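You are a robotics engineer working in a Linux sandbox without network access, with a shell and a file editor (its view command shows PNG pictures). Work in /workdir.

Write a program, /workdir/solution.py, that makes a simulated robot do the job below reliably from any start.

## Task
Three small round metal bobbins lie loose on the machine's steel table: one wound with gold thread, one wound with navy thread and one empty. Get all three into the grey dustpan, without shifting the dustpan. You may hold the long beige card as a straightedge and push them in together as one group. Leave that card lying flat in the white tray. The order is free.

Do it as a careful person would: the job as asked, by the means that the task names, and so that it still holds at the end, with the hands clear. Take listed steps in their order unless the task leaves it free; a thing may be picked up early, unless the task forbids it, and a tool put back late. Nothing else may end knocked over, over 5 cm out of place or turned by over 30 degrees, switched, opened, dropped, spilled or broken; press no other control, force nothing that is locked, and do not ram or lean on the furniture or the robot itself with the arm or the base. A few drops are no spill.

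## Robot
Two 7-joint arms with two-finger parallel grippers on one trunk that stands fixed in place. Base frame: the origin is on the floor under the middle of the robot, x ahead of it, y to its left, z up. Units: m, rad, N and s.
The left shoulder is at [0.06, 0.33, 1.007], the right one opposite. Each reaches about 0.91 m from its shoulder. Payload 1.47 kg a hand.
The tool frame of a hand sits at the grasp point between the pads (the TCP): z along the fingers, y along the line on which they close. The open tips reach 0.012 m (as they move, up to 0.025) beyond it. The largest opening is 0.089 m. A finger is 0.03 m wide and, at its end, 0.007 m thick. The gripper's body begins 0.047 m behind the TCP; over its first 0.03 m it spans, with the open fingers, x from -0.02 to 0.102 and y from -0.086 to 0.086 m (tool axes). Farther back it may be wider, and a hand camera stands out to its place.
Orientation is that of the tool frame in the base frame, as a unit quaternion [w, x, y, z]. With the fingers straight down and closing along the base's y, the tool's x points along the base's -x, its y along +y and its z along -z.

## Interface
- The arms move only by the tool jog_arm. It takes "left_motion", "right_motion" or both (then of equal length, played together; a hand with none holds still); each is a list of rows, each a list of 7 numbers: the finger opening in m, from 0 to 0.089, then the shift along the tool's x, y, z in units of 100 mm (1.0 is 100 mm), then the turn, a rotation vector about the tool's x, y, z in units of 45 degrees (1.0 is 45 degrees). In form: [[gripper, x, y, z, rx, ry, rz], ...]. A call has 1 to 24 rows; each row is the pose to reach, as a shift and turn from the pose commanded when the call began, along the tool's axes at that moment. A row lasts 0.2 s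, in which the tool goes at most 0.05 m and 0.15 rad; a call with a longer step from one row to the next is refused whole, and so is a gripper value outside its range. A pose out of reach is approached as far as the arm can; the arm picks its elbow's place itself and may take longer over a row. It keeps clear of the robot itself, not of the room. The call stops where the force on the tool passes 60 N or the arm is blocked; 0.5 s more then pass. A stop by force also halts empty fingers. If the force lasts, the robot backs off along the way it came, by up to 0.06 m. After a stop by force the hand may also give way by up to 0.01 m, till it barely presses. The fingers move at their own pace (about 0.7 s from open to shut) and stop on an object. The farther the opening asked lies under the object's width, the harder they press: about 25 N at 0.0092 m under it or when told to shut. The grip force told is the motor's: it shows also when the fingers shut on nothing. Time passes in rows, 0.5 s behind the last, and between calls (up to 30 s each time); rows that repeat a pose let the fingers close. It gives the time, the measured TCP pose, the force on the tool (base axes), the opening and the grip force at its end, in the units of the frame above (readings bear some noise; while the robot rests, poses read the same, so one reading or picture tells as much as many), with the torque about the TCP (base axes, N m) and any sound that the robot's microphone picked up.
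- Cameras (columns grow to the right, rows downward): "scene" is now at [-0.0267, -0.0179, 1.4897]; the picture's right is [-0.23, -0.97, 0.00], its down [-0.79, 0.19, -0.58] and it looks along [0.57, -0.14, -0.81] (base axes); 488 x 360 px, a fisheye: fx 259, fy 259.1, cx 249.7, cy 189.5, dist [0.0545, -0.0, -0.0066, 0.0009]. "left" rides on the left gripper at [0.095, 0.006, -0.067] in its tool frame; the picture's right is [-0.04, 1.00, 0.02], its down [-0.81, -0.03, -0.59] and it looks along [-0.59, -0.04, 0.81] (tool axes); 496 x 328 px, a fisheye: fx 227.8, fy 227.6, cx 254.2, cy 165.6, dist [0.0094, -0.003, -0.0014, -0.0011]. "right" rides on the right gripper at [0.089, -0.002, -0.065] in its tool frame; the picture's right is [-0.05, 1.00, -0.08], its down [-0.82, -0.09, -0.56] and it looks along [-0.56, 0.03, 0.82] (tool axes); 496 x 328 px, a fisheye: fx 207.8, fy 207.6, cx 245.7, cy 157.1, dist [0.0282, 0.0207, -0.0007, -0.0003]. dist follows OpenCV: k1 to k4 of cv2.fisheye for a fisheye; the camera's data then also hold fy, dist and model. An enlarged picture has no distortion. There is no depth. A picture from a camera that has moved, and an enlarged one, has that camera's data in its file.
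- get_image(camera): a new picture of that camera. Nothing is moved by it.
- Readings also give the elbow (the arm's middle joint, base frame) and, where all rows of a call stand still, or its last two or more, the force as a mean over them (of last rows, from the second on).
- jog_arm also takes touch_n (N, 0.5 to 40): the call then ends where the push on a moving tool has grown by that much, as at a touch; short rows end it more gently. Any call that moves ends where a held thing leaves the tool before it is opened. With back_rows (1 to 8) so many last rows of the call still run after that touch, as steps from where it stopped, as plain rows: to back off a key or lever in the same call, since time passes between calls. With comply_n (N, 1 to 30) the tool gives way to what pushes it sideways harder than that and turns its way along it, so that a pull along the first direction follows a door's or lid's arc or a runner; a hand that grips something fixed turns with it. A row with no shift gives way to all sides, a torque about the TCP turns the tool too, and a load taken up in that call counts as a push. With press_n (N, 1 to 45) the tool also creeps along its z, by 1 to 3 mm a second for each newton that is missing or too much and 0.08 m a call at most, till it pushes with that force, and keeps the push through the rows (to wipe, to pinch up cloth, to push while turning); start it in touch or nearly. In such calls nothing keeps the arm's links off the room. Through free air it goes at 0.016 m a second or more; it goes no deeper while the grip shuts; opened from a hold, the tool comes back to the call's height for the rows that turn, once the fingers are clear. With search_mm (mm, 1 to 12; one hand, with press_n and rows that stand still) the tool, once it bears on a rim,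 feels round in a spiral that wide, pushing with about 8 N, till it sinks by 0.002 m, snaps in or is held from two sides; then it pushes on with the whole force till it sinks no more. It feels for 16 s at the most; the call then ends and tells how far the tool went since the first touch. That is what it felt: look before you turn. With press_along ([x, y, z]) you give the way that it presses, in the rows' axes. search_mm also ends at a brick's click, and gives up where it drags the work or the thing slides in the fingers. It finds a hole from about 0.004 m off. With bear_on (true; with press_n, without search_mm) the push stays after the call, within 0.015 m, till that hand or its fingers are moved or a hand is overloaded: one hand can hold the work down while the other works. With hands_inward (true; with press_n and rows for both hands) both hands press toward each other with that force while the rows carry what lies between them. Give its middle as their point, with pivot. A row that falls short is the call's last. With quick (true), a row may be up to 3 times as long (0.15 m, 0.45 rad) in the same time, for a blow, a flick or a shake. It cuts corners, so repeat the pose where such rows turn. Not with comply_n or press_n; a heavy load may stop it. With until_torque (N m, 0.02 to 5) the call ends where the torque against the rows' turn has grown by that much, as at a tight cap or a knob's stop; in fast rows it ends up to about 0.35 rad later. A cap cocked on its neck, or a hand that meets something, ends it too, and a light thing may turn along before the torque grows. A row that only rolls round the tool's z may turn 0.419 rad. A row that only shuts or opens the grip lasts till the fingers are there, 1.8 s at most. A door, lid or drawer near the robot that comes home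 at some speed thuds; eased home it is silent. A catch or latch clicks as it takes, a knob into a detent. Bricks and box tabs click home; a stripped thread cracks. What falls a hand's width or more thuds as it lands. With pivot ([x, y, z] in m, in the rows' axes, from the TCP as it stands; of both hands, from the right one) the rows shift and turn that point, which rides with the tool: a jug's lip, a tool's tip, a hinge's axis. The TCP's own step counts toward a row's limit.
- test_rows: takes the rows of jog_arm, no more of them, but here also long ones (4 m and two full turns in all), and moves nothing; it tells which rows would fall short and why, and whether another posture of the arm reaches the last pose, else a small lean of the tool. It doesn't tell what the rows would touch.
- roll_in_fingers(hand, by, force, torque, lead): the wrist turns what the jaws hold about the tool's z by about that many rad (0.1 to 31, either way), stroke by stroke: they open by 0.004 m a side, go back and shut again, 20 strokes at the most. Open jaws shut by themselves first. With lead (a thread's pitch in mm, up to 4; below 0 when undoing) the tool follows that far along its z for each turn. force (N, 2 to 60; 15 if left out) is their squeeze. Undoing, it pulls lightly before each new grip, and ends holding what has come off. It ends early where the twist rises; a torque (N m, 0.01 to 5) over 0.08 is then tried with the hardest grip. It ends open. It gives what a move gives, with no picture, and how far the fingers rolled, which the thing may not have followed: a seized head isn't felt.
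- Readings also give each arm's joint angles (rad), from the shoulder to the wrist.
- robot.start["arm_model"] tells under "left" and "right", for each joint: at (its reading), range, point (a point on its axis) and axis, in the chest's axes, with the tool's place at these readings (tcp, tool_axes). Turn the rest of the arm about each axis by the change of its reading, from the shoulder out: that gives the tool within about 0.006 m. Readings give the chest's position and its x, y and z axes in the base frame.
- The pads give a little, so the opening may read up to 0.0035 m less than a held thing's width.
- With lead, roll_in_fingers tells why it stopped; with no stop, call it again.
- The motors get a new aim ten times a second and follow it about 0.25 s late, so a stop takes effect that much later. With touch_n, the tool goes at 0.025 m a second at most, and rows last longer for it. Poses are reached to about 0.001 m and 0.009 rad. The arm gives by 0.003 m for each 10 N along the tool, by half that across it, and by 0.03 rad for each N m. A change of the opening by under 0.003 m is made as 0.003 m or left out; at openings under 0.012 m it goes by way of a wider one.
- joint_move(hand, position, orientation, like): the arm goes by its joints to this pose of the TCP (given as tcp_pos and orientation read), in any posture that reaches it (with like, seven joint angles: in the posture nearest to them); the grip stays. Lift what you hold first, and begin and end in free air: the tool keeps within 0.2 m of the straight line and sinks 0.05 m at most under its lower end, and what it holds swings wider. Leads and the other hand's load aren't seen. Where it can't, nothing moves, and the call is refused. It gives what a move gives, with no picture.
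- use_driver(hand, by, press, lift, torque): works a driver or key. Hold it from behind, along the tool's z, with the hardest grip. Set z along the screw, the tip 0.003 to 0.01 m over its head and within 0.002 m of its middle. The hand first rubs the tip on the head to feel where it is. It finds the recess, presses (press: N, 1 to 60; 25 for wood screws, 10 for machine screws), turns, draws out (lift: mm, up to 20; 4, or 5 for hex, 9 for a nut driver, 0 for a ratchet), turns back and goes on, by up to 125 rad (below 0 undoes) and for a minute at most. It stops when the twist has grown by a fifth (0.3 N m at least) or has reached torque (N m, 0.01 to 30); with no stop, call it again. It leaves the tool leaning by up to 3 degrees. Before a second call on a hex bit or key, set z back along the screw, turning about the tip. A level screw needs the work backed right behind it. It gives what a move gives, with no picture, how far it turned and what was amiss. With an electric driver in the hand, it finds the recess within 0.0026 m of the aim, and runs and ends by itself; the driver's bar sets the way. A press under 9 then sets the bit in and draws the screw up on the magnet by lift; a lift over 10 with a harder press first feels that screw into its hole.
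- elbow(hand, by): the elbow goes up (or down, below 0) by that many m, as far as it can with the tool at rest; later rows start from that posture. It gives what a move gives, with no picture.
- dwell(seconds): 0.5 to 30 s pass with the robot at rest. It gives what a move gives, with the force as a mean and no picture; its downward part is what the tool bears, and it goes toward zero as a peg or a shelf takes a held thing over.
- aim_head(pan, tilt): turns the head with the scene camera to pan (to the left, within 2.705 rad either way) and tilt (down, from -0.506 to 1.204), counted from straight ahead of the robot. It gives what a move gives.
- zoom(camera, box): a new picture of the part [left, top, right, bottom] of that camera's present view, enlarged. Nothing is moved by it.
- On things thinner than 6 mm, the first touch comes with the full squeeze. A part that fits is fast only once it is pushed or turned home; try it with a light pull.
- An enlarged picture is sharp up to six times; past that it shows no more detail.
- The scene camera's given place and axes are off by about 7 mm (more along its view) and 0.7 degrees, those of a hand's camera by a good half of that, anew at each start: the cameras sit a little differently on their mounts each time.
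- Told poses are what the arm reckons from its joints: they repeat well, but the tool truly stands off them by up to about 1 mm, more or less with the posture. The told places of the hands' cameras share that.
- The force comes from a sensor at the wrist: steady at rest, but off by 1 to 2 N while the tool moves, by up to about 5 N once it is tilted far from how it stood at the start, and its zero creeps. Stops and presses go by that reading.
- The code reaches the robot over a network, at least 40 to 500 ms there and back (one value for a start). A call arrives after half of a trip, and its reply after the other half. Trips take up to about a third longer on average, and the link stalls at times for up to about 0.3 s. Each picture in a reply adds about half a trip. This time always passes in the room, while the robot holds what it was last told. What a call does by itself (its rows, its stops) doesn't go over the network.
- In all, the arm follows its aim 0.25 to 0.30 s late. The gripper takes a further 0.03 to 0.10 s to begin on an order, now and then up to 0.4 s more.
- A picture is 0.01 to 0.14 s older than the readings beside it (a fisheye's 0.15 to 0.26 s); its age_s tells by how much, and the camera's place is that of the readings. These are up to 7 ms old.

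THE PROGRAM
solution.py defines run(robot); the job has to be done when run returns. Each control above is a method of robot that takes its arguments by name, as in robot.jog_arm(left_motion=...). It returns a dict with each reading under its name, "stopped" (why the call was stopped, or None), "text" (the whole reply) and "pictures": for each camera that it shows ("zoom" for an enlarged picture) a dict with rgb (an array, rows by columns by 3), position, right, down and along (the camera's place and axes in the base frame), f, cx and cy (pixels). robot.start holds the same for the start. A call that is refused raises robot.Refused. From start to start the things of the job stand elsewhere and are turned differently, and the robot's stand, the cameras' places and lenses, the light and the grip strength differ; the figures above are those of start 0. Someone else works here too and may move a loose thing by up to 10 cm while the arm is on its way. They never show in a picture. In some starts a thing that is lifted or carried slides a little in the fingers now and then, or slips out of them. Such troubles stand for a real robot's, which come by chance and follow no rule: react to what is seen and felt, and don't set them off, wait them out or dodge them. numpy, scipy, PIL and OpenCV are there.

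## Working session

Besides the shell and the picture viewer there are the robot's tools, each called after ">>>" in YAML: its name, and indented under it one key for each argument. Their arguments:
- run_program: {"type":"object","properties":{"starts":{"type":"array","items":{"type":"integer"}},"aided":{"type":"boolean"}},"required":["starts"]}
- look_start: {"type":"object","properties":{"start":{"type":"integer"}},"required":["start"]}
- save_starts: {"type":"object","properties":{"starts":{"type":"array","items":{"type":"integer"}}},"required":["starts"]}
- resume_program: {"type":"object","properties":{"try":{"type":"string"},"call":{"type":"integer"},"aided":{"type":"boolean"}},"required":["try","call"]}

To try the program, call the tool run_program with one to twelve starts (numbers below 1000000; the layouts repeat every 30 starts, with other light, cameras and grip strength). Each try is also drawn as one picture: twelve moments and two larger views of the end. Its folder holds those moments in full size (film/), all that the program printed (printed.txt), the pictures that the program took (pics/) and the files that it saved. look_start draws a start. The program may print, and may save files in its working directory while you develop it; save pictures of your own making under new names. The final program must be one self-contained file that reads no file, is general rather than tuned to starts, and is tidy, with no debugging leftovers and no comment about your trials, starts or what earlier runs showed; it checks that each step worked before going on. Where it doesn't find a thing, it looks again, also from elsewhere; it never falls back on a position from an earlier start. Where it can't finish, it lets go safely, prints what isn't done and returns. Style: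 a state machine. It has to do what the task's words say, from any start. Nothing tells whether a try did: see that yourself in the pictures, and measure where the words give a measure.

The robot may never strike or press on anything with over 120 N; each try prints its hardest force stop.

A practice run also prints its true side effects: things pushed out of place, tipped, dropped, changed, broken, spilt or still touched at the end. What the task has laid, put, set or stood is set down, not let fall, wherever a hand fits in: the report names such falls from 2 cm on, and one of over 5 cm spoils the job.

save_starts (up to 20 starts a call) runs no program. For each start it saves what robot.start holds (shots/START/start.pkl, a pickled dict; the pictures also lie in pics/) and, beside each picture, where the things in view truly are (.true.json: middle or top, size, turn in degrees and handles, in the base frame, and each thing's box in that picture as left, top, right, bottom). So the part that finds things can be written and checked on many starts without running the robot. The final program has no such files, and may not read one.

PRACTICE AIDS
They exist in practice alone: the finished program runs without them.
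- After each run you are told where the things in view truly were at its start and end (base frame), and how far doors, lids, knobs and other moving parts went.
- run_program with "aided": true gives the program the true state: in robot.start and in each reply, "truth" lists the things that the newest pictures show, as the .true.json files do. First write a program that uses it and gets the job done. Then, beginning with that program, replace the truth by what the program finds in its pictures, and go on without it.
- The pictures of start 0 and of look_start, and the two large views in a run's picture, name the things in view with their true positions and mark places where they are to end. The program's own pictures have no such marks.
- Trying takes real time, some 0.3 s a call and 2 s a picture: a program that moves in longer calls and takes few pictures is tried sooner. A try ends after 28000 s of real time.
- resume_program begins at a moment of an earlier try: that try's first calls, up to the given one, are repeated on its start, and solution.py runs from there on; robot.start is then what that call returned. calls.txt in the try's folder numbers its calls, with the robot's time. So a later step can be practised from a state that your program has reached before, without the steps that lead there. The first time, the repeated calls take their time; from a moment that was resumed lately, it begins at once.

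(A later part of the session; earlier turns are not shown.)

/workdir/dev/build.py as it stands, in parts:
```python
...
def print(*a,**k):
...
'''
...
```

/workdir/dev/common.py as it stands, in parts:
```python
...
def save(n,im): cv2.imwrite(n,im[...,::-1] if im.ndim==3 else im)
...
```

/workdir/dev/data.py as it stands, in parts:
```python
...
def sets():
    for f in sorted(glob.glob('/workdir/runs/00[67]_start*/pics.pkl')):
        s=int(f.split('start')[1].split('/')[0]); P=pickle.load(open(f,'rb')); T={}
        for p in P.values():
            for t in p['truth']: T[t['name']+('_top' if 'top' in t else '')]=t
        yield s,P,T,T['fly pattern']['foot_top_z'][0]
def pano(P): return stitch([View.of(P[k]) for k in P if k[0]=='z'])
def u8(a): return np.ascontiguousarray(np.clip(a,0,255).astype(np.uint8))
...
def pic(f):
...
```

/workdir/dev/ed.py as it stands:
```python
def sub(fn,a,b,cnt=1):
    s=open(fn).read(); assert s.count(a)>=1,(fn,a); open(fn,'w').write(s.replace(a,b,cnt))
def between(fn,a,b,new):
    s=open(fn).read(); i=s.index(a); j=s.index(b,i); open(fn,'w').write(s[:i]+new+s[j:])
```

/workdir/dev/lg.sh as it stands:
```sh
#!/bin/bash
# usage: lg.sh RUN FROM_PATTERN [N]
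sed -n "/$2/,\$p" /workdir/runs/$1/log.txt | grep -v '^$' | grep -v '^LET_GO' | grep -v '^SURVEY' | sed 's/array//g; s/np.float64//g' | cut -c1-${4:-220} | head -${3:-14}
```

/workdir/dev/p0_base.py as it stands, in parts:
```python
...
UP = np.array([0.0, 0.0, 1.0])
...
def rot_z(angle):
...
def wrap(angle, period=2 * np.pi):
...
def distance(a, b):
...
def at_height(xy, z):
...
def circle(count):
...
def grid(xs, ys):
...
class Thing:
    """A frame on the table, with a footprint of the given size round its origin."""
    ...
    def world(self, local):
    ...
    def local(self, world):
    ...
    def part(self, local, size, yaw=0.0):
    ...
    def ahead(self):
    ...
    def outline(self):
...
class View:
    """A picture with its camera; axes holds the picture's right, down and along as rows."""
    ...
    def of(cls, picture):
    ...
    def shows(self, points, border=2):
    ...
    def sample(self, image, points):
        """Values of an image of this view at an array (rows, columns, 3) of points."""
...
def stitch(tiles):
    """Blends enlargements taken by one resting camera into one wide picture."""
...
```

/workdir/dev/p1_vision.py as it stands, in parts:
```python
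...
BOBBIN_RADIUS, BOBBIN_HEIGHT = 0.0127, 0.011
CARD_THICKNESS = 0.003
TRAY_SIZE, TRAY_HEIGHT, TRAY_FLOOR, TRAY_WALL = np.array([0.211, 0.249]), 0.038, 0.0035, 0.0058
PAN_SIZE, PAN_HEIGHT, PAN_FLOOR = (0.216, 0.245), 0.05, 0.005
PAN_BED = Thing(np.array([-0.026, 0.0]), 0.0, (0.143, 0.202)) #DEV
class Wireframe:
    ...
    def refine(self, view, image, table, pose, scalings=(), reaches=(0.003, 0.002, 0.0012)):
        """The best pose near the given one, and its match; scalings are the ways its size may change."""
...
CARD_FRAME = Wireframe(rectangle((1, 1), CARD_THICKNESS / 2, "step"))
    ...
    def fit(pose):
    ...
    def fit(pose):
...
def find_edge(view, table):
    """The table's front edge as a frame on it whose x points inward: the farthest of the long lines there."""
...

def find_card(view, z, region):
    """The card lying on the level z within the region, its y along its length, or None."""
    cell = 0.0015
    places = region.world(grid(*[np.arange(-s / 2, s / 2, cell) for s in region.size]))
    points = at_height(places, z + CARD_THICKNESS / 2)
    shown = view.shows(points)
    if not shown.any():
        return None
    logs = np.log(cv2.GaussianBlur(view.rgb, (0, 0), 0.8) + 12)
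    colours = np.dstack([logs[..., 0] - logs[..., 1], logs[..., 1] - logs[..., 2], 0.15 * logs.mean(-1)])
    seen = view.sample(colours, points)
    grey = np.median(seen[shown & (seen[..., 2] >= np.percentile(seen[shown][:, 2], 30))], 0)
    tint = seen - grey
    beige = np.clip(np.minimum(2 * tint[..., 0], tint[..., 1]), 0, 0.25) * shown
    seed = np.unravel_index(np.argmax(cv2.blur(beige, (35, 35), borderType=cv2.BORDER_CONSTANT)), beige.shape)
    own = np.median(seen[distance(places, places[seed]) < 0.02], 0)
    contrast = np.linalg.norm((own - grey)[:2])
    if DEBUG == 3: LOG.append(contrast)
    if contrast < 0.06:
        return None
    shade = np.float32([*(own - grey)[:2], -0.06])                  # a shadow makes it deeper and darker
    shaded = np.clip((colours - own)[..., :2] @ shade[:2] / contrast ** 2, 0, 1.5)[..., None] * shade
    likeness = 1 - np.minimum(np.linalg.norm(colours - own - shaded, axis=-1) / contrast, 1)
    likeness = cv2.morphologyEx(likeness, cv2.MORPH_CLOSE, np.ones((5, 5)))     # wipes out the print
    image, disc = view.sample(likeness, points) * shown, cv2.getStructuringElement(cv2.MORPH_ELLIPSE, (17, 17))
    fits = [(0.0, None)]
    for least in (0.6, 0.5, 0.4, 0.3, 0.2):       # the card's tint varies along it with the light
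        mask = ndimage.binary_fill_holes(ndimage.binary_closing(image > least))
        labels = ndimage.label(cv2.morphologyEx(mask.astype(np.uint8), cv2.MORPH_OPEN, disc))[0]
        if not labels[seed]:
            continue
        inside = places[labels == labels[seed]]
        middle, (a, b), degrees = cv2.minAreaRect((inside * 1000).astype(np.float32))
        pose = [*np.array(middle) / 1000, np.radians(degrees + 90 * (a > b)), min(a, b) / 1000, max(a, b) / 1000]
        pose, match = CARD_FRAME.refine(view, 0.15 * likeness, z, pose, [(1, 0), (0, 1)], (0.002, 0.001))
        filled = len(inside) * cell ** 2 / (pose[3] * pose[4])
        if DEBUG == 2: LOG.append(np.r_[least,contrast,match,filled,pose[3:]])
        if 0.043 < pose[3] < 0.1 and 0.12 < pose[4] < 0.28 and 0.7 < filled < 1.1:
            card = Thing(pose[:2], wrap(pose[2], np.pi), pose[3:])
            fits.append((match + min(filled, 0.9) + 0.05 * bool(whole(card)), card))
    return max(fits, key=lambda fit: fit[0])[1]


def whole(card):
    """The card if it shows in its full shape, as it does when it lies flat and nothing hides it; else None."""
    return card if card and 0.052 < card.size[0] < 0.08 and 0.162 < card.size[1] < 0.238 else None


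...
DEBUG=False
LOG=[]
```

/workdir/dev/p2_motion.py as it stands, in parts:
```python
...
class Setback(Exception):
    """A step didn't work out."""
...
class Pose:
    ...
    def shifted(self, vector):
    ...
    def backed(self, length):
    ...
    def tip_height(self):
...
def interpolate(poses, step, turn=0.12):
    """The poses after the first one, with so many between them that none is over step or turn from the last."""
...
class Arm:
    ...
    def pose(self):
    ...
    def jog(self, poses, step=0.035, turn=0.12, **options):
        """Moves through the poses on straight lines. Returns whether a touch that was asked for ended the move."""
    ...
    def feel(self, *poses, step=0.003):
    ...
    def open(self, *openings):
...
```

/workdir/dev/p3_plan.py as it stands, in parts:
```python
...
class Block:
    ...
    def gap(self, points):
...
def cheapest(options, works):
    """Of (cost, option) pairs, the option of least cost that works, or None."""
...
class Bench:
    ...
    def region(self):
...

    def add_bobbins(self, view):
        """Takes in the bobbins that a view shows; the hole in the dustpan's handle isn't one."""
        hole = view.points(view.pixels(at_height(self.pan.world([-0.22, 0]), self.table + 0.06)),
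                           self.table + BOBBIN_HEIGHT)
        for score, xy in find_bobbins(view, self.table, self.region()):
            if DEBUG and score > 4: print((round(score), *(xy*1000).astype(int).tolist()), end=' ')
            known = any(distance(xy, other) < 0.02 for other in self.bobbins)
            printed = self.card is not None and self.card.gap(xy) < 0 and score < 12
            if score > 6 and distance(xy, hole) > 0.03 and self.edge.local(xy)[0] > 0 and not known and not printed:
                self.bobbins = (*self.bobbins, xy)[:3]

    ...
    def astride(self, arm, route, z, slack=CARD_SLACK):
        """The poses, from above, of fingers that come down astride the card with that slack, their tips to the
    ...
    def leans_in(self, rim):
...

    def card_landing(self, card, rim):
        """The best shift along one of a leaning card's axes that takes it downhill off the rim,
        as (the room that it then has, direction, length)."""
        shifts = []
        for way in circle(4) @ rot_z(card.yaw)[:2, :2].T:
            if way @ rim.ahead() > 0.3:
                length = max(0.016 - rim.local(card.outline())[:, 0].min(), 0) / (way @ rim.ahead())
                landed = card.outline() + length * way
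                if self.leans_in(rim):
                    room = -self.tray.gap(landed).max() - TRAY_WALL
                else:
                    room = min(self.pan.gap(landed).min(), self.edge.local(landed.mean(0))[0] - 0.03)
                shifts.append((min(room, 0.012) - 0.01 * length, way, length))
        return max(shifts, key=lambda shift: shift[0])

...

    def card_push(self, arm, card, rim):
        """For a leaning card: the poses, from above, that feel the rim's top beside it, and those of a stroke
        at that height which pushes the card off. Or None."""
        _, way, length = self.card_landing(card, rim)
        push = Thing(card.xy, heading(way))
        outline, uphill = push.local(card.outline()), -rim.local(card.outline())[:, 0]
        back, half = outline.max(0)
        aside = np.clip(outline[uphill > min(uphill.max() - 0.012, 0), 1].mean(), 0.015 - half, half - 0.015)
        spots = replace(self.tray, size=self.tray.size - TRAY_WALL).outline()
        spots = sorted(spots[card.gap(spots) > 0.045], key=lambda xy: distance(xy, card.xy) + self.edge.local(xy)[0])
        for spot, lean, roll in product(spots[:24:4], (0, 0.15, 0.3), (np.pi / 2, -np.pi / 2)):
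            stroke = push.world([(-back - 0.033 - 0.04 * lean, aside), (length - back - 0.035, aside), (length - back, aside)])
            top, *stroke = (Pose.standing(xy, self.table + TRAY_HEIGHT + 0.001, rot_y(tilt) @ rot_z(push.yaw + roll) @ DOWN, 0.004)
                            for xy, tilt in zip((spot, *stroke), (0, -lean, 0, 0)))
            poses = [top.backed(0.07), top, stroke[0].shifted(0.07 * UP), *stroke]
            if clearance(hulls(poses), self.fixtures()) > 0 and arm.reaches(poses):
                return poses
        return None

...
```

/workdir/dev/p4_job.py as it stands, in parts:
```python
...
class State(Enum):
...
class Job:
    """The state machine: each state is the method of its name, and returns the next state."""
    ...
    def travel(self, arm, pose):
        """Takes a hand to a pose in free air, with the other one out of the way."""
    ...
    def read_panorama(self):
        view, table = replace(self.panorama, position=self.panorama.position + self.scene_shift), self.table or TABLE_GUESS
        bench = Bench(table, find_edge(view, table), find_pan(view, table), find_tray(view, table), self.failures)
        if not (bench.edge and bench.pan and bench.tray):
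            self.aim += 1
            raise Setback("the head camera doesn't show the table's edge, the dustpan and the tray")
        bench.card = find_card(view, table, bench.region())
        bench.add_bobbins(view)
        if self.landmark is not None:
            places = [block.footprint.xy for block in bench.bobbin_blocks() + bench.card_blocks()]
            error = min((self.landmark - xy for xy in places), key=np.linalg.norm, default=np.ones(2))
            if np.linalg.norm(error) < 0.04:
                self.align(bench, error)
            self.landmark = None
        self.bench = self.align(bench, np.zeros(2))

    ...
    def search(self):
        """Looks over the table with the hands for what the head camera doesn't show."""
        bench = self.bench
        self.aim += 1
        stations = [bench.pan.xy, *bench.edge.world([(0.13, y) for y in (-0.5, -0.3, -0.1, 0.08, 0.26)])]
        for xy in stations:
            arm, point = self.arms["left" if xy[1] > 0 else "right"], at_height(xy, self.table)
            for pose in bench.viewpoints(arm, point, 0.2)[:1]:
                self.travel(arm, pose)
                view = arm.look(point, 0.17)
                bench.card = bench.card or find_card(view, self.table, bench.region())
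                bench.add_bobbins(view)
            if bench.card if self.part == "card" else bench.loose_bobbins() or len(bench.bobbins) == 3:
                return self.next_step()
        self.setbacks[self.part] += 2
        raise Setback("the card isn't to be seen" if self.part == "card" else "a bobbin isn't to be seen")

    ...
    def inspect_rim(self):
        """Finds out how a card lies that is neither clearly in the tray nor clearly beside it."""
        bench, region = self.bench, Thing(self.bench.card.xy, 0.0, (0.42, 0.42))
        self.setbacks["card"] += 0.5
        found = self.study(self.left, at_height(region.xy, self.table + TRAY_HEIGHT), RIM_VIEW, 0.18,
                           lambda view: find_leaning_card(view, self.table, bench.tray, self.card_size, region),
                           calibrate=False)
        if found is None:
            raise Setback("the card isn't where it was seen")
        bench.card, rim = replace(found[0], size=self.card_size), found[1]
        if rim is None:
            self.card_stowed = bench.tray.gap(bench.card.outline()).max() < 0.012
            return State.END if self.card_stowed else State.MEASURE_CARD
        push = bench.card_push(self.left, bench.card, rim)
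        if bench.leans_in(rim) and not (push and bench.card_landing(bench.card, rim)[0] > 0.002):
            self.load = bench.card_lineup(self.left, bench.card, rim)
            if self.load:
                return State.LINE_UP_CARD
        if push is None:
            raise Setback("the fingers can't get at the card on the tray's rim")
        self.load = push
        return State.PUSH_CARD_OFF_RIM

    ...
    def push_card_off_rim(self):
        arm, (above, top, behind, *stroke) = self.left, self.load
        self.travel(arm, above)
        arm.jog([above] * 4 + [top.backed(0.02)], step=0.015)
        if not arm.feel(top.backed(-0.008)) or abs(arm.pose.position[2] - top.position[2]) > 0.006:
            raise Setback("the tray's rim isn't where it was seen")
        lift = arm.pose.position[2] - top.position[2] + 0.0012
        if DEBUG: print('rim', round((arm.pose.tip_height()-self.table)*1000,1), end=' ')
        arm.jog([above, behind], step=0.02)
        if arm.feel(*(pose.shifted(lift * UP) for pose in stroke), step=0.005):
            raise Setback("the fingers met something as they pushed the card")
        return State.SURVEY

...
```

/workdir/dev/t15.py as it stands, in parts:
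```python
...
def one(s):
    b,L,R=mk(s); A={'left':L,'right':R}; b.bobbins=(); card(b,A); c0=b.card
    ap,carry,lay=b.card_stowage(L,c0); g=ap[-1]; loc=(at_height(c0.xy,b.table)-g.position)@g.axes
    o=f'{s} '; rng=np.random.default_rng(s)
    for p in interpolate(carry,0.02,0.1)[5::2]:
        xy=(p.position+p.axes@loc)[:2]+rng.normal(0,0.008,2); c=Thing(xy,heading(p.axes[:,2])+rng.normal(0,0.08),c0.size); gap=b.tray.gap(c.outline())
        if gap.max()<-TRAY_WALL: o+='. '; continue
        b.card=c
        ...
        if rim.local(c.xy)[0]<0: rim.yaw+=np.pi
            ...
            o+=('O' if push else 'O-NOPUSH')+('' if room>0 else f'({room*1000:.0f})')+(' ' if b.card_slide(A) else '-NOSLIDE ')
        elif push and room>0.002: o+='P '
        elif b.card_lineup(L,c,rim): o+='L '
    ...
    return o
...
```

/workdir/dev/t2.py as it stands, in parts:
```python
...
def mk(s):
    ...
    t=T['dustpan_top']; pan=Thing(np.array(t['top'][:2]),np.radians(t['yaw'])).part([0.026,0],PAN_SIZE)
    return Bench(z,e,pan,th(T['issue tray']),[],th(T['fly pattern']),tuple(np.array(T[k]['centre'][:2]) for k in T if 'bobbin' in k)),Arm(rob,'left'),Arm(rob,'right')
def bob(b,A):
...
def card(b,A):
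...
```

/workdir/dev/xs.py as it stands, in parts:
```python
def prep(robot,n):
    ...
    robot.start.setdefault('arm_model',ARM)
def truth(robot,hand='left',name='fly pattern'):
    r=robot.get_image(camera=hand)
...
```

```bash
cd /workdir && for s in 16 17 18 19 20 24 26 27 29; do echo "== $s"; dev/lg.sh 022_start$s RELEASE 9 170 | grep -v '^CHECK_CARD.*above [0-9.]* $' | sed 's/\[[0-9, ]*\] LAY_CARD: practice release//; s/Done: .*/Done/'; done
```

```text
== 16
LAY_CARD @260.0 RELEASE 14 
CHECK_CARD @272.1 above 0.65 gap 0.0816 
INSPECT_RIM @279.6 lean [(([0.491, 0.212]), 6, None, (0.131)), (([0.516, 0.182]), -15, -86, (0.133)), (([0.5 , 0.22]), 9, 94, (0.018))] 
PUSH_CARD_OFF_RIM @282.7 rim 36.1 
CHECK_CARD @308.7 above 0.69 gap -0.0069 Done
== 17
LAY_CARD @283.3 RELEASE 15 
CHECK_CARD @296.9 above 0.6 gap 0.0846 
INSPECT_RIM @306.5 lean [(([0.445, 0.206]), 4, None, (0.09)), (([0.453, 0.214]), 7, 109, (0.009))] 
PUSH_CARD_OFF_RIM @310.0 rim 39.9 PUSH_CARD_OFF_RIM: the fingers met something as they pushed the card
CHECK_CARD @339.2 above 0.68 gap -0.0025 
INSPECT_RIM @348.6 lean [(([0.444, 0.268]), 8, None, (0.015)), (([0.448, 0.273]), 10, 109, (0.106))] Done
== 18
LAY_CARD @253.5 RELEASE 14 
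CHECK_CARD @266.2 above 0.65 gap 0.0823 
INSPECT_RIM @274.5 lean [(([0.505, 0.124]), 3, None, (0.053)), (([0.512, 0.131]), 7, 91, (0.035))] 
PUSH_CARD_OFF_RIM @277.2 rim 37.2 
CHECK_CARD @304.3 above 0.7 gap -0.0024 
INSPECT_RIM @312.6 lean [(([0.507, 0.186]), 4, None, (0.034)), (([0.512, 0.192]), 7, 91, (0.115))] Done
== 19
LAY_CARD @214.0 RELEASE 9 
INSPECT_RIM @232.3 lean [(([0.48 , 0.148]), 32, None, (0.139)), (([0.492, 0.139]), 29, -88, (0.01))] 
PUSH_CARD_OFF_RIM @235.7 rim 36.5 
MEASURE_CARD @260.6 agree [-2.3 -1.4] above 0.66 at [ 85.8 101.4] 22.2 [0.0723 0.213 ] 
SLIDE_CARD @270.8 seen (([ 0.8, -0.6]), (-0.1), ([0.0723, 0.2137])) tip 0.0 left 7 to [36.2 81.2] 30 
MEASURE_CARD @294.8 agree [2.1 1.2] above 0.64 at [32.4 80.4] 31.4 [0.072  0.2136] 
TAKE_CARD @305.1 
LAY_CARD @315.3 down [-0.3  0.3  0.5] [-0.05  0.05 -0.03] 
== 20
LAY_CARD @283.5 RELEASE 9 
MEASURE_CARD @296.4 agree [0.6 1.2] above 0.69 at [54.4 95. ] 51.0 [0.0698 0.2104] 
SLIDE_CARD @310.1 seen (([-0.8, -0.6]), (-0.0), ([0.0697, 0.2097])) tip -0.0 left 7 to [36.2 76.9] 30 
MEASURE_CARD @335.5 agree [-0.4 -0. ] above 0.7 at [38.3 78.9] 36.1 [0.0697 0.21  ] 
SLIDE_CARD @349.4 seen (([-0.5, -0.7]), (-0.1), ([0.0695, 0.2096])) tip 0.6 left 5 to [18.2 67.2] 30 
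MEASURE_CARD @373.2 agree [-0.1  0.1] above 0.69 at [19.5 71.5] 30.3 [0.0696 0.21  ] 
TAKE_CARD @387.1 
LAY_CARD @399.4 down [ 0.1  0.3 -0.9] [-0.01  0.    0.  ] 
CHECK_CARD @421.9 above 0.7 gap -0.0173 Done
== 24
LAY_CARD @258.5 RELEASE 18 
CHECK_CARD @272.3 above 0.6 gap 0.0778 
INSPECT_RIM @279.2 lean [(([0.529, 0.117]), 41, None, (0.128)), (([0.536, 0.122]), 46, 450, (0.019))] 
LINE_UP_CARD @282.7 
CHECK_CARD @303.9 above 0.61 gap 0.0517 
INSPECT_RIM @310.7 lean [(([0.557, 0.136]), 50, None, (0.104)), (([0.563, 0.139]), 53, 450, (0.014))] 
LINE_UP_CARD @314.3 
CHECK_CARD @339.0 above 0.64 gap 0.0325 
INSPECT_RIM @345.8 lean [(([0.582, 0.154]), 48, None, (0.099)), (([0.583, 0.159]), 50, 90, (0.023))] 
== 26
LAY_CARD @283.1 RELEASE 14 
CHECK_CARD @296.9 above 0.57 gap 0.0939 
INSPECT_RIM @307.1 lean [(([0.481, 0.197]), 29, None, (0.14)), (([0.496, 0.183]), 25, -77, (0.019)), (([0.491, 0.208]), 33, 103, (0.333))] 
PUSH_CARD_OFF_RIM @311.0 rim 38.1 
MEASURE_CARD @341.3 agree [0.5 1.7] above 0.62 at [104.2  97. ] 19.3 [0.0707 0.2169] 
SLIDE_CARD @356.0 seen (([-0.2,  2.6]), (0.0), ([0.0715, 0.2198])) tip 0.0 left 7 to [36.2 72.9] 30 
MEASURE_CARD @386.0 agree [-0.7 -1.1] above 0.65 at [34.2 78.8] 27.7 [0.0702 0.2168] 
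SLIDE_CARD @400.2 seen (([0.2, 2.5]), (0.1), ([0.0711, 0.2184])) tip 0.2 left 3 to [18.2 70.2] 28 
MEASURE_CARD @423.1 agree [0.1 0.6] above 0.64 at [21.5 71.9] 28.2 [0.0701 0.2166] 
== 27
LAY_CARD @267.3 RELEASE 18 
CHECK_CARD @281.7 above 0.64 gap 0.0385 
INSPECT_RIM @291.6 lean [(([0.6 , 0.25]), 29, None, (0.123)), (([0.606, 0.256]), 31, 80, (0.011))] 
LINE_UP_CARD @295.1 
CHECK_CARD @321.0 above 0.65 gap 0.0373 
INSPECT_RIM @331.5 lean [(([0.616, 0.255]), 19, None, (0.114)), (([0.617, 0.261]), 20, 80, (0.01))] 
PUSH_CARD_OFF_RIM @334.2 rim 36.8 
CHECK_CARD @364.3 above 0.71 gap -0.0019 
INSPECT_RIM @374.4 lean [(([0.612, 0.287]), 19, None, (0.01)), (([0.616, 0.292]), 21, 80, (0.116))] Done
== 29
LAY_CARD @312.8 RELEASE 19 
CHECK_CARD @327.9 above 0.65 gap 0.0457 
INSPECT_RIM @338.5 lean [(([0.471, 0.269]), 10, None, (0.113)), (([0.478, 0.275]), 14, 92, (0.01))] 
PUSH_CARD_OFF_RIM @342.3 rim 36.8 PUSH_CARD_OFF_RIM: the fingers met something as they pushed the card
CHECK_CARD @370.2 above 0.68 gap -0.0043 
INSPECT_RIM @380.9 lean [(([0.465, 0.306]), 14, None, (0.011)), (([0.469, 0.311]), 16, 92, (0.108))] Done
```

```bash
cd /workdir/dev && awk '$2>335 && $2<344' ../runs/022_start23/calls.txt | tr '\n' ';'; grep -o 'table [0-9.]*' ../runs/022_start23/log.txt; cat > x2.py <<'EOF'

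def push_card_off_rim(self):
    arm, (above, top, behind, *stroke) = self.left, self.load
    self.travel(arm, above)
    arm.jog([above] * 4 + [top.backed(0.02)], step=0.015)
    arm.feel(top.backed(-0.008))
    def rep(s):
        r=self.robot.get_image(camera='left'); t=[(t['centre'],t['yaw'],t['foot_top_z']) for t in r['truth'] if t['name'] in ('fly pattern','issue tray') and 'centre' in t]
        print(s,arm.pose.position[:2],round((arm.pose.tip_height()-self.table)*1000,1),arm.reading['left_ft_force'],t)
    rep('rim')
    lift = arm.pose.position[2] - top.position[2] + 0.0012
    arm.jog([above, behind], step=0.02)
    stroke=[pose.shifted(lift * UP) for pose in stroke]
    arm.feel(stroke[0],step=0.005); rep('start')
    for p in interpolate(stroke,0.005):
        t=arm.feel(p); rep(t)
        if t: break
    self.robot.zoom(camera='left',box=[150,130,350,328])
    return State.END
Job.push_card_off_rim=push_card_off_rim
def run(robot):
    prep(robot,0); job=Job(robot); job.table=0.9105; job.card_size=np.array([0.0639,0.1932]); job.run()
EOF
python3 build.py debug xs.py x2.py
```

```text
177 336.5 s jog_arm;178 337.7 s jog_arm;179 338.6 s jog_arm;180 341.6 s joint_move;181 342.7 s aim_head;182 342.8 s get_image;183 343.0 s zoom;184 343.2 s zoom;185 343.4 s zoom;186 343.6 s zoom;table 0.9112
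1578 lines
```

>>> resume_program:
  try: "022_start23"
  call: 180
  aided: true

```text
start 23: the program ran to its end; ended at 385 s after 37 calls; force stops 0; side effects: none; picture: runs/023_start23/film.png
truly, at the start (base frame, m): full gold bobbin middle [0.63, 0.207, 0.916], turned -33.0 degrees; dustpan top [0.616, -0.208, 0.916], turned 89.0 degrees; empty bobbin middle [0.674, -0.008, 0.916], turned -179.0 degrees; full navy bobbin middle [0.718, 0.058, 0.916], turned 102.0 degrees; fly pattern middle [0.529, 0.099, 0.912], turned 47.0 degrees; issue tray top [0.547, 0.361, 0.914], turned 2.0 degrees; dustpan middle [0.615, -0.246, 0.942], turned 89.0 degrees; issue tray middle [0.547, 0.361, 0.93], turned 2.0 degrees
truly, at the end (base frame, m): full gold bobbin middle [0.616, -0.213, 0.92], turned -34.0 degrees; dustpan top [0.617, -0.208, 0.916], turned 89.0 degrees; full navy bobbin middle [0.558, -0.213, 0.92], turned 104.0 degrees; fly pattern middle [0.541, 0.142, 0.932], turned 16.0 degrees; issue tray top [0.547, 0.361, 0.914], turned 2.0 degrees
truly, parts that move: second pocket setter folder slides from 0 (shut) to 100 (open) mm: -0 at the start, -0 to -0 on the way, -0 at the end; second pocket setter start button slides from 0 (shut) to 5 (open) mm: -0 at the start, -0 to -0 on the way, -0 at the end
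rim [0.4465 0.2591] 38.7 [0.7, 0.3, 0.9] [([0.541, 0.144, 0.932], 17.0, [0.91, 0.954]), ([0.547, 0.361, 0.93], 2.0, [0.91, 0.949])]
start [0.51   0.2721] 39.7 [0.2, 0.2, 0.8] [([0.541, 0.144, 0.932], 17.0, [0.91, 0.954]), ([0.547, 0.361, 0.93], 2.0, [0.91, 0.949])]
False [0.5107 0.2678] 39.9 [0.3, 0.3, 0.4] [([0.541, 0.144, 0.932], 17.0, [0.91, 0.954]), ([0.547, 0.361, 0.93], 2.0, [0.91, 0.949])]
False [0.5131 0.2644] 39.8 [0.2, 0.3, 0.4] [([0.541, 0.144, 0.932], 17.0, [0.91, 0.954]), ([0.547, 0.361, 0.93], 2.0, [0.91, 0.949])]
False [0.514  0.2592] 39.9 [0.5, 0.4, 0.3] [([0.541, 0.144, 0.932], 17.0, [0.91, 0.954]), ([0.547, 0.361, 0.93], 2.0, [0.91, 0.949])]
False [0.5148 0.2565] 40.0 [0.2, 0.4, 0.4] [([0.541, 0.144, 0.932], 17.0, [0.91, 0.954]), ([0.547, 0.361, 0.93], 2.0, [0.91, 0.949])]
False [0.5165 0.2518] 39.9 [0.3, 0.5, 0.6] [([0.541, 0.144, 0.932], 17.0, [0.91, 0.954]), ([0.547, 0.361, 0.93], 2.0, [0.91, 0.949])]
False [0.5181 0.247 ] 40.4 [-0.1, 0.6, 1.9] [([0.541, 0.143, 0.932], 16.0, [0.91, 0.953]), ([0.547, 0.361, 0.93], 2.0, [0.91, 0.949])]
True [0.5189 0.2445] 41.4 [1.0, -0.4, 2.9] [([0.541, 0.141, 0.944], 16.0, [0.936, 0.952]), ([0.547, 0.361, 0.93], 2.0, [0.91, 0.949])]
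Not done: the card wasn't seen lying flat in the tray.
```

```bash
cd /workdir/dev && python3 - <<'EOF'
from ed import *
between('x2.py',"    for p in interpolate(stroke","    self.robot.zoom","    arm.jog(stroke[1:],step=0.025,turn=0.15); rep('end')\n")
EOF
python3 build.py debug xs.py x2.py; ls ../runs/023_start23/pics/*zoom.png | tail -1
```

```text
1576 lines
../runs/023_start23/pics/249_zoom.png
```

>>> resume_program:
  try: "022_start23"
  call: 180
  aided: true

```text
start 23: the program ran to its end; ended at 377 s after 25 calls; force stops 0; side effects: none; picture: runs/024_start23/film.png
truly, at the start (base frame, m): full gold bobbin middle [0.63, 0.207, 0.916], turned -33.0 degrees; dustpan top [0.616, -0.208, 0.916], turned 89.0 degrees; empty bobbin middle [0.674, -0.008, 0.916], turned -179.0 degrees; full navy bobbin middle [0.718, 0.058, 0.916], turned 102.0 degrees; fly pattern middle [0.529, 0.099, 0.912], turned 47.0 degrees; issue tray top [0.547, 0.361, 0.914], turned 2.0 degrees; dustpan middle [0.615, -0.246, 0.942], turned 89.0 degrees; issue tray middle [0.547, 0.361, 0.93], turned 2.0 degrees
truly, at the end (base frame, m): full gold bobbin middle [0.616, -0.213, 0.92], turned -34.0 degrees; dustpan top [0.617, -0.208, 0.916], turned 89.0 degrees; full navy bobbin middle [0.558, -0.213, 0.92], turned 104.0 degrees; fly pattern middle [0.543, 0.132, 0.912], turned 15.0 degrees; issue tray top [0.547, 0.361, 0.914], turned 2.0 degrees
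rim [0.4457 0.2593] 38.8 [-0.1, 0.2, 1.1] [([0.541, 0.143, 0.932], 17.0, [0.91, 0.954]), ([0.547, 0.361, 0.93], 2.0, [0.91, 0.949])]
start [0.5098 0.2714] 39.8 [0.4, 0.2, 0.7] [([0.541, 0.143, 0.932], 17.0, [0.91, 0.954]), ([0.547, 0.361, 0.93], 2.0, [0.91, 0.949])]
end [0.527  0.2184] 39.8 [0.3, 0.6, 0.3] [([0.543, 0.132, 0.912], 15.0, [0.91, 0.913]), ([0.547, 0.361, 0.93], 2.0, [0.91, 0.949])]
Not done: the card wasn't seen lying flat in the tray.
```

```bash
cd /workdir/dev && export OMP_NUM_THREADS=1 && python3 - <<'EOF'
from ed import *
between('p3_plan.py','    def card_landing','    def card_push','''    def tray_room(self, points, rim):
        """How far points stay inside the tray's walls, that of the rim apart."""
        inward = np.maximum(0.03 - rim.local(points)[..., :1], 0) * rim.ahead()
        return -self.tray.gap(points + inward).max(-1) - TRAY_WALL

    def card_landing(self, card, rim):
        """The best shift along one of a leaning card's axes that takes it downhill off the rim, as (the room that
        it then has, direction, length). A wall that its low end grazes on the way turns it."""
        high = -np.sign(card.local(card.xy + rim.ahead())[1]) * card.size[1] / 2
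        overhang, askew = -rim.local(card.outline())[:, 0].min(), wrap(self.tray.yaw - card.yaw, np.pi / 2)
        shifts = []
        for way in circle(4) @ rot_z(card.yaw)[:2, :2].T:
            if way @ rim.ahead() > 0.3:
                drop, length = np.maximum(overhang + [0.005, 0.016], 0) / (way @ rim.ahead())
                ends = [Thing(card.world([0, high]) + drop * way, card.yaw + k * askew) for k in (0, 0.2, 0.4, 0.6, 0.8)]
                landed = np.array([end.part([0, -high], card.size).outline() for end in ends])
                if self.leans_in(rim):
                    room = (np.minimum(self.tray_room(landed, rim), 0.02) - 0.001 * np.arange(len(ends))).max()
                else:
                    room = min(self.pan.gap(landed[0]).min() - 0.01, self.edge.local(landed[0].mean(0))[0] - 0.03, 0.012)
                shifts.append((room - 0.01 * length, way, length))
        return max(shifts, key=lambda shift: shift[0])

    def card_lineup(self, arm, card, rim):
        """The poses that steer a card that leans into the tray to where a push lands it, or None."""
        low, z, options = np.sign(card.local(card.xy + rim.ahead())[1]), self.table + TRAY_FLOOR + 0.006, []
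        width, length = card.size
        for grip, turn, shift in product(low * np.arange(0, length / 2 - 0.024, 0.012),
                                         np.radians(np.arange(-60, 61, 10)), np.arange(-5, 6) * 0.012):
            route = [card.part([0, grip], card.size, k * turn) for k in (0, 0.5, 1)]
            route.append(route[-1].part([shift, 0], card.size))
            end = route[-1].part([0, -grip], card.size)
            feet, middles, fingers = (
                self.tray.gap(np.array([place.part([0, y], size).outline() for place in route])).max(1)
                for y, size in ((low * length / 2 - grip, (width, 0)), (-grip, (0, 0)), (0, (width + 0.045, 0.03))))
            if feet.max() <= max(feet[0], -0.012) and middles.max() <= max(middles[0], -0.01) and fingers.max() < -0.008:
                room = self.card_landing(end, rim)[0]
                if room > 0.002:
                    options.append((0.02 * abs(turn) + abs(shift) - 10 * room, ([route[0], *route[2:]], end)))
        best = cheapest(options, lambda o: self.astride(arm, o[0], z, 0.016) and self.card_push(arm, o[1], rim))
        return best and self.astride(arm, best[0], z, 0.016)

''')
sub('p4_job.py','''        if arm.feel(*(pose.shifted(lift * UP) for pose in stroke), step=0.005):
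            raise Setback("the fingers met something as they pushed the card")
''','''        if arm.feel(stroke[0].shifted(lift * UP), step=0.005):
            raise Setback("the fingers didn't get down behind the card")
        arm.jog([pose.shifted(lift * UP) for pose in stroke[1:]], step=0.02)
''')
sub('p4_job.py','bench.card_landing(bench.card, rim)[0] > 0.002','bench.card_landing(bench.card, rim)[0] > -0.002')
sub('t15.py','room>0.002','room>-0.002')
EOF
cat t11.py; timeout 560 python3 t15.py
```

```text
from t2 import *
import inspect,re
src=inspect.getsource(find_card).replace("    fits = [","    ims.append(np.vstack([u8(view.sample(view.rgb,points)),*[u8(np.dstack([a]*3)) for a in (100+tint[...,0]*800,100+tint[...,1]*400,image*255)]])); print(seed,own,grey)\n    fits = [")
ims=[]; DEBUG=2; exec(src)
for a in sys.argv[1:]:
    r,ns=a.split(':'); z=float(re.search(r'table ([0-9.]+)',open(f'/workdir/runs/{r}/log.txt').read())[1])
    for n in ns.split(','):
        v=View.of(pic(f'/workdir/runs/{r}/pics/{int(n):03d}_zoom.png')); LOG=[]
        print(find_card(v,z,Thing(v.points(np.array(v.rgb.shape[1::-1])/2,z)[:2],0,(0.34,0.34)))); print(np.array(LOG))
save('a.png',np.hstack(ims))
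30 T T O O P P P . . . . 
31 T T O O O P P P P . . . 
32 T O O O P P P . . . P 
33 O O-NOSLIDE O O-NOSLIDE P P P . . . . 
34 T O O O O P P . . . . . 
35 T T O O O P P P P . . P 
36 T T O O O P P . . . . 
37 T T O O O P P P . . . . 
38 T T T O O O O L L . . . FAIL(20,104,9) . 
39 T T O O O P P P . . . . 
40 T O O O P P . . . . 
41 T T O O P P P . . 
42 T T O O P P P . . . . 
43 T T O O P P P P . . . 
44 T T T O O P P P . . . . 
46 T T O O P P . . P P 
47 T T O O P P P . . . . 
48 T O O P P P . . . . 
49 T T O O O P P P P . 
50 T T O O p(-27,11,-29) . . . . . 
51 T O O O P P P P P . 
53 T T O O O P P P . P . . 
54 T T O O O O L P . . . . . . 
57 T T T O O P P P . P P P . 
```

```bash
cd /workdir/dev && export OMP_NUM_THREADS=1 && cat data.py | tail -20; cat > t19.py <<'EOF'
from t2 import *
import inspect,re
src=inspect.getsource(find_card).replace("    fits = [","    ims.append(np.vstack([u8(view.sample(view.rgb,points)),*[u8(np.dstack([a]*3)) for a in (beige*1000,image*255)]])); print(seed,own,grey)\n    fits = [")
ims=[]; DEBUG=2; exec(src)
for a in sys.argv[1:]:
    r,ns=a.split(':'); z=float(re.search(r'table ([0-9.]+)',open(f'/workdir/runs/{r}/log.txt').read())[1])
    for n in ns.split(','):
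        v=stitch([View.of(pic(f'/workdir/runs/{r}/pics/{int(n)+k:03d}_zoom.png')) for k in (1,2,3,4)]); LOG=[]
        print(find_card(v,z,find_edge(v,z).part([0.13, -0.05], (0.4, 1.3)))); print(np.array(LOG))
save('a.png',np.hstack(ims))
EOF
python3 t19.py 022_start14:195
```

```text
from common import *
from p0_base import *
import glob
def sets():
    for f in sorted(glob.glob('/workdir/runs/00[67]_start*/pics.pkl')):
        s=int(f.split('start')[1].split('/')[0]); P=pickle.load(open(f,'rb')); T={}
        for p in P.values():
            for t in p['truth']: T[t['name']+('_top' if 'top' in t else '')]=t
        yield s,P,T,T['fly pattern']['foot_top_z'][0]
def pano(P): return stitch([View.of(P[k]) for k in P if k[0]=='z'])
def u8(a): return np.ascontiguousarray(np.clip(a,0,255).astype(np.uint8))
import os
def pic(f):
    p=json.load(open(f[:-4]+'.json')); p['rgb']=cv2.imread(f)[...,::-1]; return p
def runpanos(pat,which=None):
    for d in sorted(glob.glob(f'/workdir/runs/{pat}')):
        s=int(d.split('start')[1].split('_')[0]); ns=[int(os.path.basename(f)[:3]) for f in sorted(glob.glob(d+'/pics/*_scene.png'))]
        ns=[n for n in ns if n and all(os.path.exists(f'{d}/pics/{n+k:03d}_zoom.png') for k in (1,2,3,4))]
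        for n in (ns if which is None else [ns[k] for k in which if -len(ns)<=k<len(ns)]):
            yield s,n,stitch([View.of(pic(f'{d}/pics/{n+k:03d}_zoom.png')) for k in (1,2,3,4)])
(np.int64(67), np.int64(584)) [0.135 0.106 0.648] [ 0.055 -0.01   0.779]
None
[[0.6   0.14  0.14  0.693 0.032 0.073]
 [0.5   0.14  0.15  0.84  0.031 0.087]
 [0.4   0.14  0.149 0.956 0.032 0.085]
 [0.3   0.14  0.114 0.769 0.044 0.1  ]
 [0.2   0.14  0.122 0.686 0.06  0.105]]
```

View /workdir/dev/a.png

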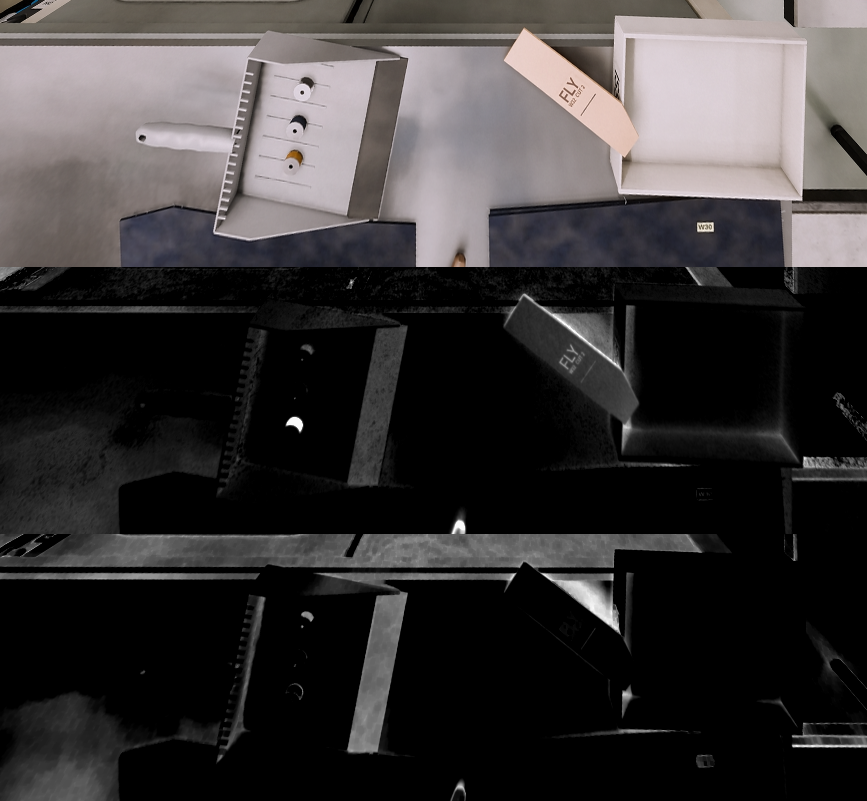

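```bash
cd /workdir/dev && export OMP_NUM_THREADS=1 && cat t12.py && python3 - <<'EOF'
from ed import *
between('p1_vision.py','def find_card(','def whole(','''def find_card(view, z, region):
    """The card lying on the level z within the region, its y along its length, or None."""
    places = region.world(grid(*[np.arange(-s / 2, s / 2, CARD_CELL) for s in region.size]))
    points = at_height(places, z + CARD_THICKNESS / 2)
    shown = view.shows(points)
    if not shown.any():
        return None
    logs = np.log(cv2.GaussianBlur(view.rgb, (0, 0), 0.8) + 12)
    colours = np.dstack([logs[..., 0] - logs[..., 1], logs[..., 1] - logs[..., 2], 0.15 * logs.mean(-1)])
    seen = view.sample(colours, points)
    colours -= np.median(seen[shown & (seen[..., 2] >= np.percentile(seen[shown][:, 2], 30))], 0)
    tint = view.sample(colours, points)
    beige = np.clip(np.minimum(2 * tint[..., 0], tint[..., 1]), 0, 0.25) * np.clip(1 + 4 * tint[..., 2], 0.3, 1)
    beige = cv2.blur(beige * shown, (35, 35), borderType=cv2.BORDER_CONSTANT)
    for _ in range(3):
        seed = np.unravel_index(np.argmax(beige), beige.shape)
        own = np.median(tint[distance(places, places[seed]) < 0.02], 0)
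        if DEBUG == 3: LOG.append(np.linalg.norm(own[:2]))
        card = np.linalg.norm(own[:2]) > 0.06 and outline_card(view, likeness(colours, own), points, seed)
        if card:
            return card
        beige *= distance(places, places[seed]) > 0.04
    return None


def likeness(colours, own):
    """How much each pixel looks like the card, from 0 to 1, whether it is in the shade or printed on."""
    contrast, shade = np.linalg.norm(own[:2]), np.float32([*own[:2], -0.06])
    shaded = np.clip((colours - own)[..., :2] @ shade[:2] / contrast ** 2, 0, 1.5)[..., None] * shade
    plain = 1 - np.minimum(np.linalg.norm(colours - own - shaded, axis=-1) / contrast, 1)
    return cv2.morphologyEx(plain, cv2.MORPH_CLOSE, np.ones((5, 5)))


def outline_card(view, alike, points, seed):
    """The card that the patch of like colour round points[seed] makes, or None if its shape isn't a card's."""
    image, z = view.sample(alike, points) * view.shows(points), points[seed][2] - CARD_THICKNESS / 2
    disc, fits = cv2.getStructuringElement(cv2.MORPH_ELLIPSE, (17, 17)), [(0.0, None)]
    for least in (0.6, 0.5, 0.4, 0.3, 0.2):       # the card's tint varies along it with the light
        mask = ndimage.binary_fill_holes(ndimage.binary_closing(image > least))
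        labels = ndimage.label(cv2.morphologyEx(mask.astype(np.uint8), cv2.MORPH_OPEN, disc))[0]
        if not labels[seed]:
            continue
        inside = points[labels == labels[seed]][:, :2]
        middle, (a, b), degrees = cv2.minAreaRect((inside * 1000).astype(np.float32))
        pose = [*np.array(middle) / 1000, np.radians(degrees + 90 * (a > b)), min(a, b) / 1000, max(a, b) / 1000]
        pose, match = CARD_FRAME.refine(view, 0.15 * alike, z, pose, [(1, 0), (0, 1)], (0.002, 0.001))
        filled = len(inside) * CARD_CELL ** 2 / (pose[3] * pose[4])
        if DEBUG == 2: LOG.append(np.r_[least,match,filled,pose[3:]])
        if 0.043 < pose[3] < 0.1 and 0.12 < pose[4] < 0.28 and 0.7 < filled < 1.1:
            card = Thing(pose[:2], wrap(pose[2], np.pi), pose[3:])
            fits.append((match + min(filled, 0.9) + 0.05 * bool(whole(card)), card))
    return max(fits, key=lambda fit: fit[0])[1]


''')
sub('p1_vision.py','CARD_THICKNESS = 0.003\n','CARD_THICKNESS = 0.003\nCARD_CELL = 0.0015          # of the grid on which the card is looked for\n')
sub('p3_plan.py','''    def add_bobbins(self, view):''','''    def add_card(self, view):
        card = find_card(view, self.table, self.region())
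        if card and self.edge.local(card.xy)[0] > -0.015:
            self.card = self.card or card

    def add_bobbins(self, view):''')
sub('p4_job.py','        bench.card = find_card(view, table, bench.region())\n','        bench.add_card(view)\n')
sub('p4_job.py','                bench.card = bench.card or find_card(view, self.table, bench.region())\n','                bench.add_card(view)\n')
EOF
```

```text
# regression of find_card: old against new on hand pictures and panoramas
from t2 import *
import re,importlib.util
sp=importlib.util.spec_from_file_location('o','old/p1_vision_b.py'); O=importlib.util.module_from_spec(sp); sp.loader.exec_module(O)
def job(d):
    try: z=float(re.search(r'table ([0-9.]+)',open(d+('/log.txt' if os.path.exists(d+'/log.txt') else '/printed.txt')).read())[1])
    except Exception: return ''
    res=[]; cs=[]; import p1_vision; p1_vision.DEBUG=3; p1_vision.print=lambda *a,**k:0; r=os.path.basename(d)
    f=lambda c: None if c is None else np.r_[c.size*1000].round(1)
    for fn in sorted(glob.glob(d+'/pics/*_zoom.png')):
        v=View.of(pic(fn))
        if v.position[2]>1.4 or v.position[2]<z+0.185: continue
        reg=Thing(v.points(np.array(v.rgb.shape[1::-1])/2,z)[:2],0,(0.34,0.34))
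        a,b=O.find_card(v,z,reg),find_card(v,z,reg)
        c=b or a
        if c is None or not v.shows(at_height(replace(c,size=c.size+0.01).outline(),z)).all(): continue
        if whole(b): cs.append(LOG[-1])
        res.append((os.path.basename(fn)[:3],f(a),f(b)))
    pr=[]
    for s,n,v in runpanos(r,[0,4,5,6,-1]):
        e=find_edge(v,z); reg=e.part([0.13,-0.05],(0.4,1.3)); pr.append(('P%d'%n,f(O.find_card(v,z,reg)),f(find_card(v,z,reg))))
    o=r+f' c{min(cs):.2f}/{min(LOG[-3:]):.2f}'
    for R,tol in ((res,4),(pr,6)):
        g=[b for _,_,b in R if b is not None]
        if not g: continue
        m=np.median(g,0); bad=lambda x: x is None or np.abs(x-m).max()>tol
        o+=f' | n{len(R)} {m} old {np.median([a for _,a,_ in R if a is not None],0)} oldbad {sum(bad(a) for _,a,_ in R)} '+' '.join(f'{n}:{a}->{b}' for n,a,b in R if bad(b))[:260]
    return o
from multiprocessing import Pool
for o in Pool(2).imap(job,sorted(sum((glob.glob('/workdir/runs/'+p) for p in sys.argv[1:]),[]))): print(o,flush=True)
```

```bash
cd /workdir/dev && export OMP_NUM_THREADS=1 && sed '/^DEBUG=True/,$d' ../solution.py > old/p1_vision_c.py && echo "DEBUG=False" >> old/p1_vision_c.py && sed -i 's/p1_vision_b/p1_vision_c/' t12.py && python3 - <<'EOF'
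from ed import *
sub('p3_plan.py','if card and self.edge.local(card.xy)[0] > -0.015:','if card and self.edge.local(card.xy)[0] > -0.015 and self.pan.gap(card.xy) > 0:')
sub('t12.py',"{m} old {np.median([a for _,a,_ in R if a is not None],0)} oldbad","oldbad")
sub('t12.py',"[:260]","[:150]")
EOF
timeout 570 python3 t12.py '022*' '019*'
```

```text
019_start100 c0.13/0.16 | n6 oldbad 0  | n5 oldbad 0 
019_start66 c0.12/0.14 | n18 oldbad 4 191:[ 74.1 131.6]->[ 73.  141.2] 193:[ 83.2 208.8]->[ 83.2 208.8] 208:[ 72.8 136.3]->[ 72.8 135.3] 210:[ 76.9 201.3]->[ 76.  201.7] | n5 oldbad 0 
019_start67 c0.13/0.14 | n8 oldbad 0  | n5 oldbad 1 P214:[ 68.8 207.6]->[ 68.4 207.3]
019_start69 c0.14/0.15 | n6 oldbad 0  | n5 oldbad 2 P174:[ 64.2 184.9]->[ 64.2 184.1] P174:[ 64.2 184.9]->[ 64.2 184.1]
019_start71 c0.15/0.18 | n22 oldbad 0  | n5 oldbad 0 
019_start72 c0.13/0.13 | n8 oldbad 0  | n5 oldbad 1 P182:[ 68.4 225.2]->[ 68.4 225.2]
019_start73 c0.15/0.15 | n6 oldbad 0  | n5 oldbad 0 
019_start90 c0.15/0.15 | n7 oldbad 0  | n5 oldbad 0 
019_start91 c0.15/0.15 | n10 oldbad 0  | n5 oldbad 0 
019_start92 c0.08/0.15 | n11 oldbad 3 103:None->[ 48.5 235.8] 143:None->[ 64.5 233.3] 164:None->[ 53.4 233.7] | n5 oldbad 0 
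019_start94 c0.15/0.16 | n6 oldbad 1 195:[ 65.1 187.2]->[ 65.1 187.1] | n5 oldbad 0 
019_start98 c0.12/0.17 | n22 oldbad 14 094:[ 71.7 203.3]->[ 71.8 203.4] 096:[ 72.9 203.6]->[ 72.8 203.6] 099:[ 69.9 202.8]->[ 70.  202.8] 113:[ 72.6 206.3]->[ 72.6 206.3] 130:[ 72.5 204.3]- | n5 oldbad 2 P5:[ 71.9 196.1]->[ 71.8 196.2] P124:[ 71.2 196.7]->[ 71.1 196.7]
022_start14 c0.08/0.10 | n15 oldbad 15 094:[ 62.4 200.8]->[ 62.4 200.7] 099:None->[ 61.  199.5] 101:[ 63.  200.4]->[ 63.  200.4] 106:[ 61.6 200.5]->[ 61.6 200.5] 138:[ 62.7 200.4]->[ 62.7 2 | n5 oldbad 1 P339:None->[ 58.5 237.2]
022_start16 c0.18/0.17 | n8 oldbad 2 182:[ 74.6 206.3]->[ 74.5 206. ] 184:[ 75.  217.2]->[ 75.  217.4] | n5 oldbad 0 
022_start17 c0.11/0.13 | n11 oldbad 2 176:[ 74.4 168.3]->[ 74.3 168.6] 178:[ 74.  207.8]->[ 73.9 207.8] | n5 oldbad 1 P170:[ 78.8 193.9]->[ 79. 194.]
022_start18 c0.17/0.19 | n11 oldbad 1 173:[ 70.2 192. ]->[ 70.1 188.4] | n5 oldbad 0 
022_start19 c0.13/0.13 | n10 oldbad 1 161:[ 75.4 235.6]->[ 75.4 235.6] | n5 oldbad 1 P153:[ 85.3 222.9]->[ 85.5 222.5]
022_start20 c0.13/0.15 | n13 oldbad 0  | n5 oldbad 0 
022_start21 c0.15/0.15 | n37 oldbad 17 102:[ 64.3 215.8]->[ 64.2 215.9] 177:[ 70.8 233.4]->[ 70.8 233.4] 179:[ 72.  222.7]->[ 72.  222.7] 197:[ 69.9 233.7]->[ 70.  233.8] 199:[ 70.4 226.7]- | n5 oldbad 2 P171:[ 63.2 232.3]->[ 63.2 232.1] P344:[ 70.6 199. ]->[ 69.9 199.8]
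022_start23 c0.13/0.15 | n12 oldbad 4 201:[ 66.8 214.7]->[ 66.8 214.7] 222:[ 67.5 211.3]->[ 67.5 211.3] 241:[ 67.5 210.8]->[ 67.5 210.8] 260:[ 67.3 210.4]->[ 67.2 210.3] | n5 oldbad 0 
022_start24 c0.13/0.16 | n15 oldbad 6 172:[ 77.1 204.6]->[ 77.1 204.6] 174:[ 79.2 188.2]->[ 79.4 188.3] 191:[ 74.8 203.5]->[ 74.7 203.4] 193:[ 76.9 188.7]->[ 76.9 188.9] 210:[ 73.3 204.4]- | n5 oldbad 1 P166:[ 63.2 226.3]->[ 63.1 226.3]
022_start26 c0.16/0.14 | n16 oldbad 3 153:None->[ 48.7 238.4] 173:None->[ 98.  166.5] 175:[ 69.1 245.4]->[ 69.2 245.3] | n5 oldbad 1 P167:[ 75.  222.9]->[ 75.  222.9]
022_start27 c0.14/0.18 | n13 oldbad 4 172:[ 70.8 210.9]->[ 71.  210.9] 174:[ 72.9 200.8]->[ 72.9 200.6] 192:[ 70.  211.5]->[ 70.1 211.7] 194:[ 70.7 205.2]->[ 70.8 205.2] | n5 oldbad 1 P166:[ 57.5 207.6]->[ 57.4 208.3]
022_start29 c0.15/0.18 | n11 oldbad 2 189:[ 66.2 205.6]->[ 66.2 205.6] 191:[ 67.6 196.4]->[ 67.6 196.4] | n5 oldbad 0 
```

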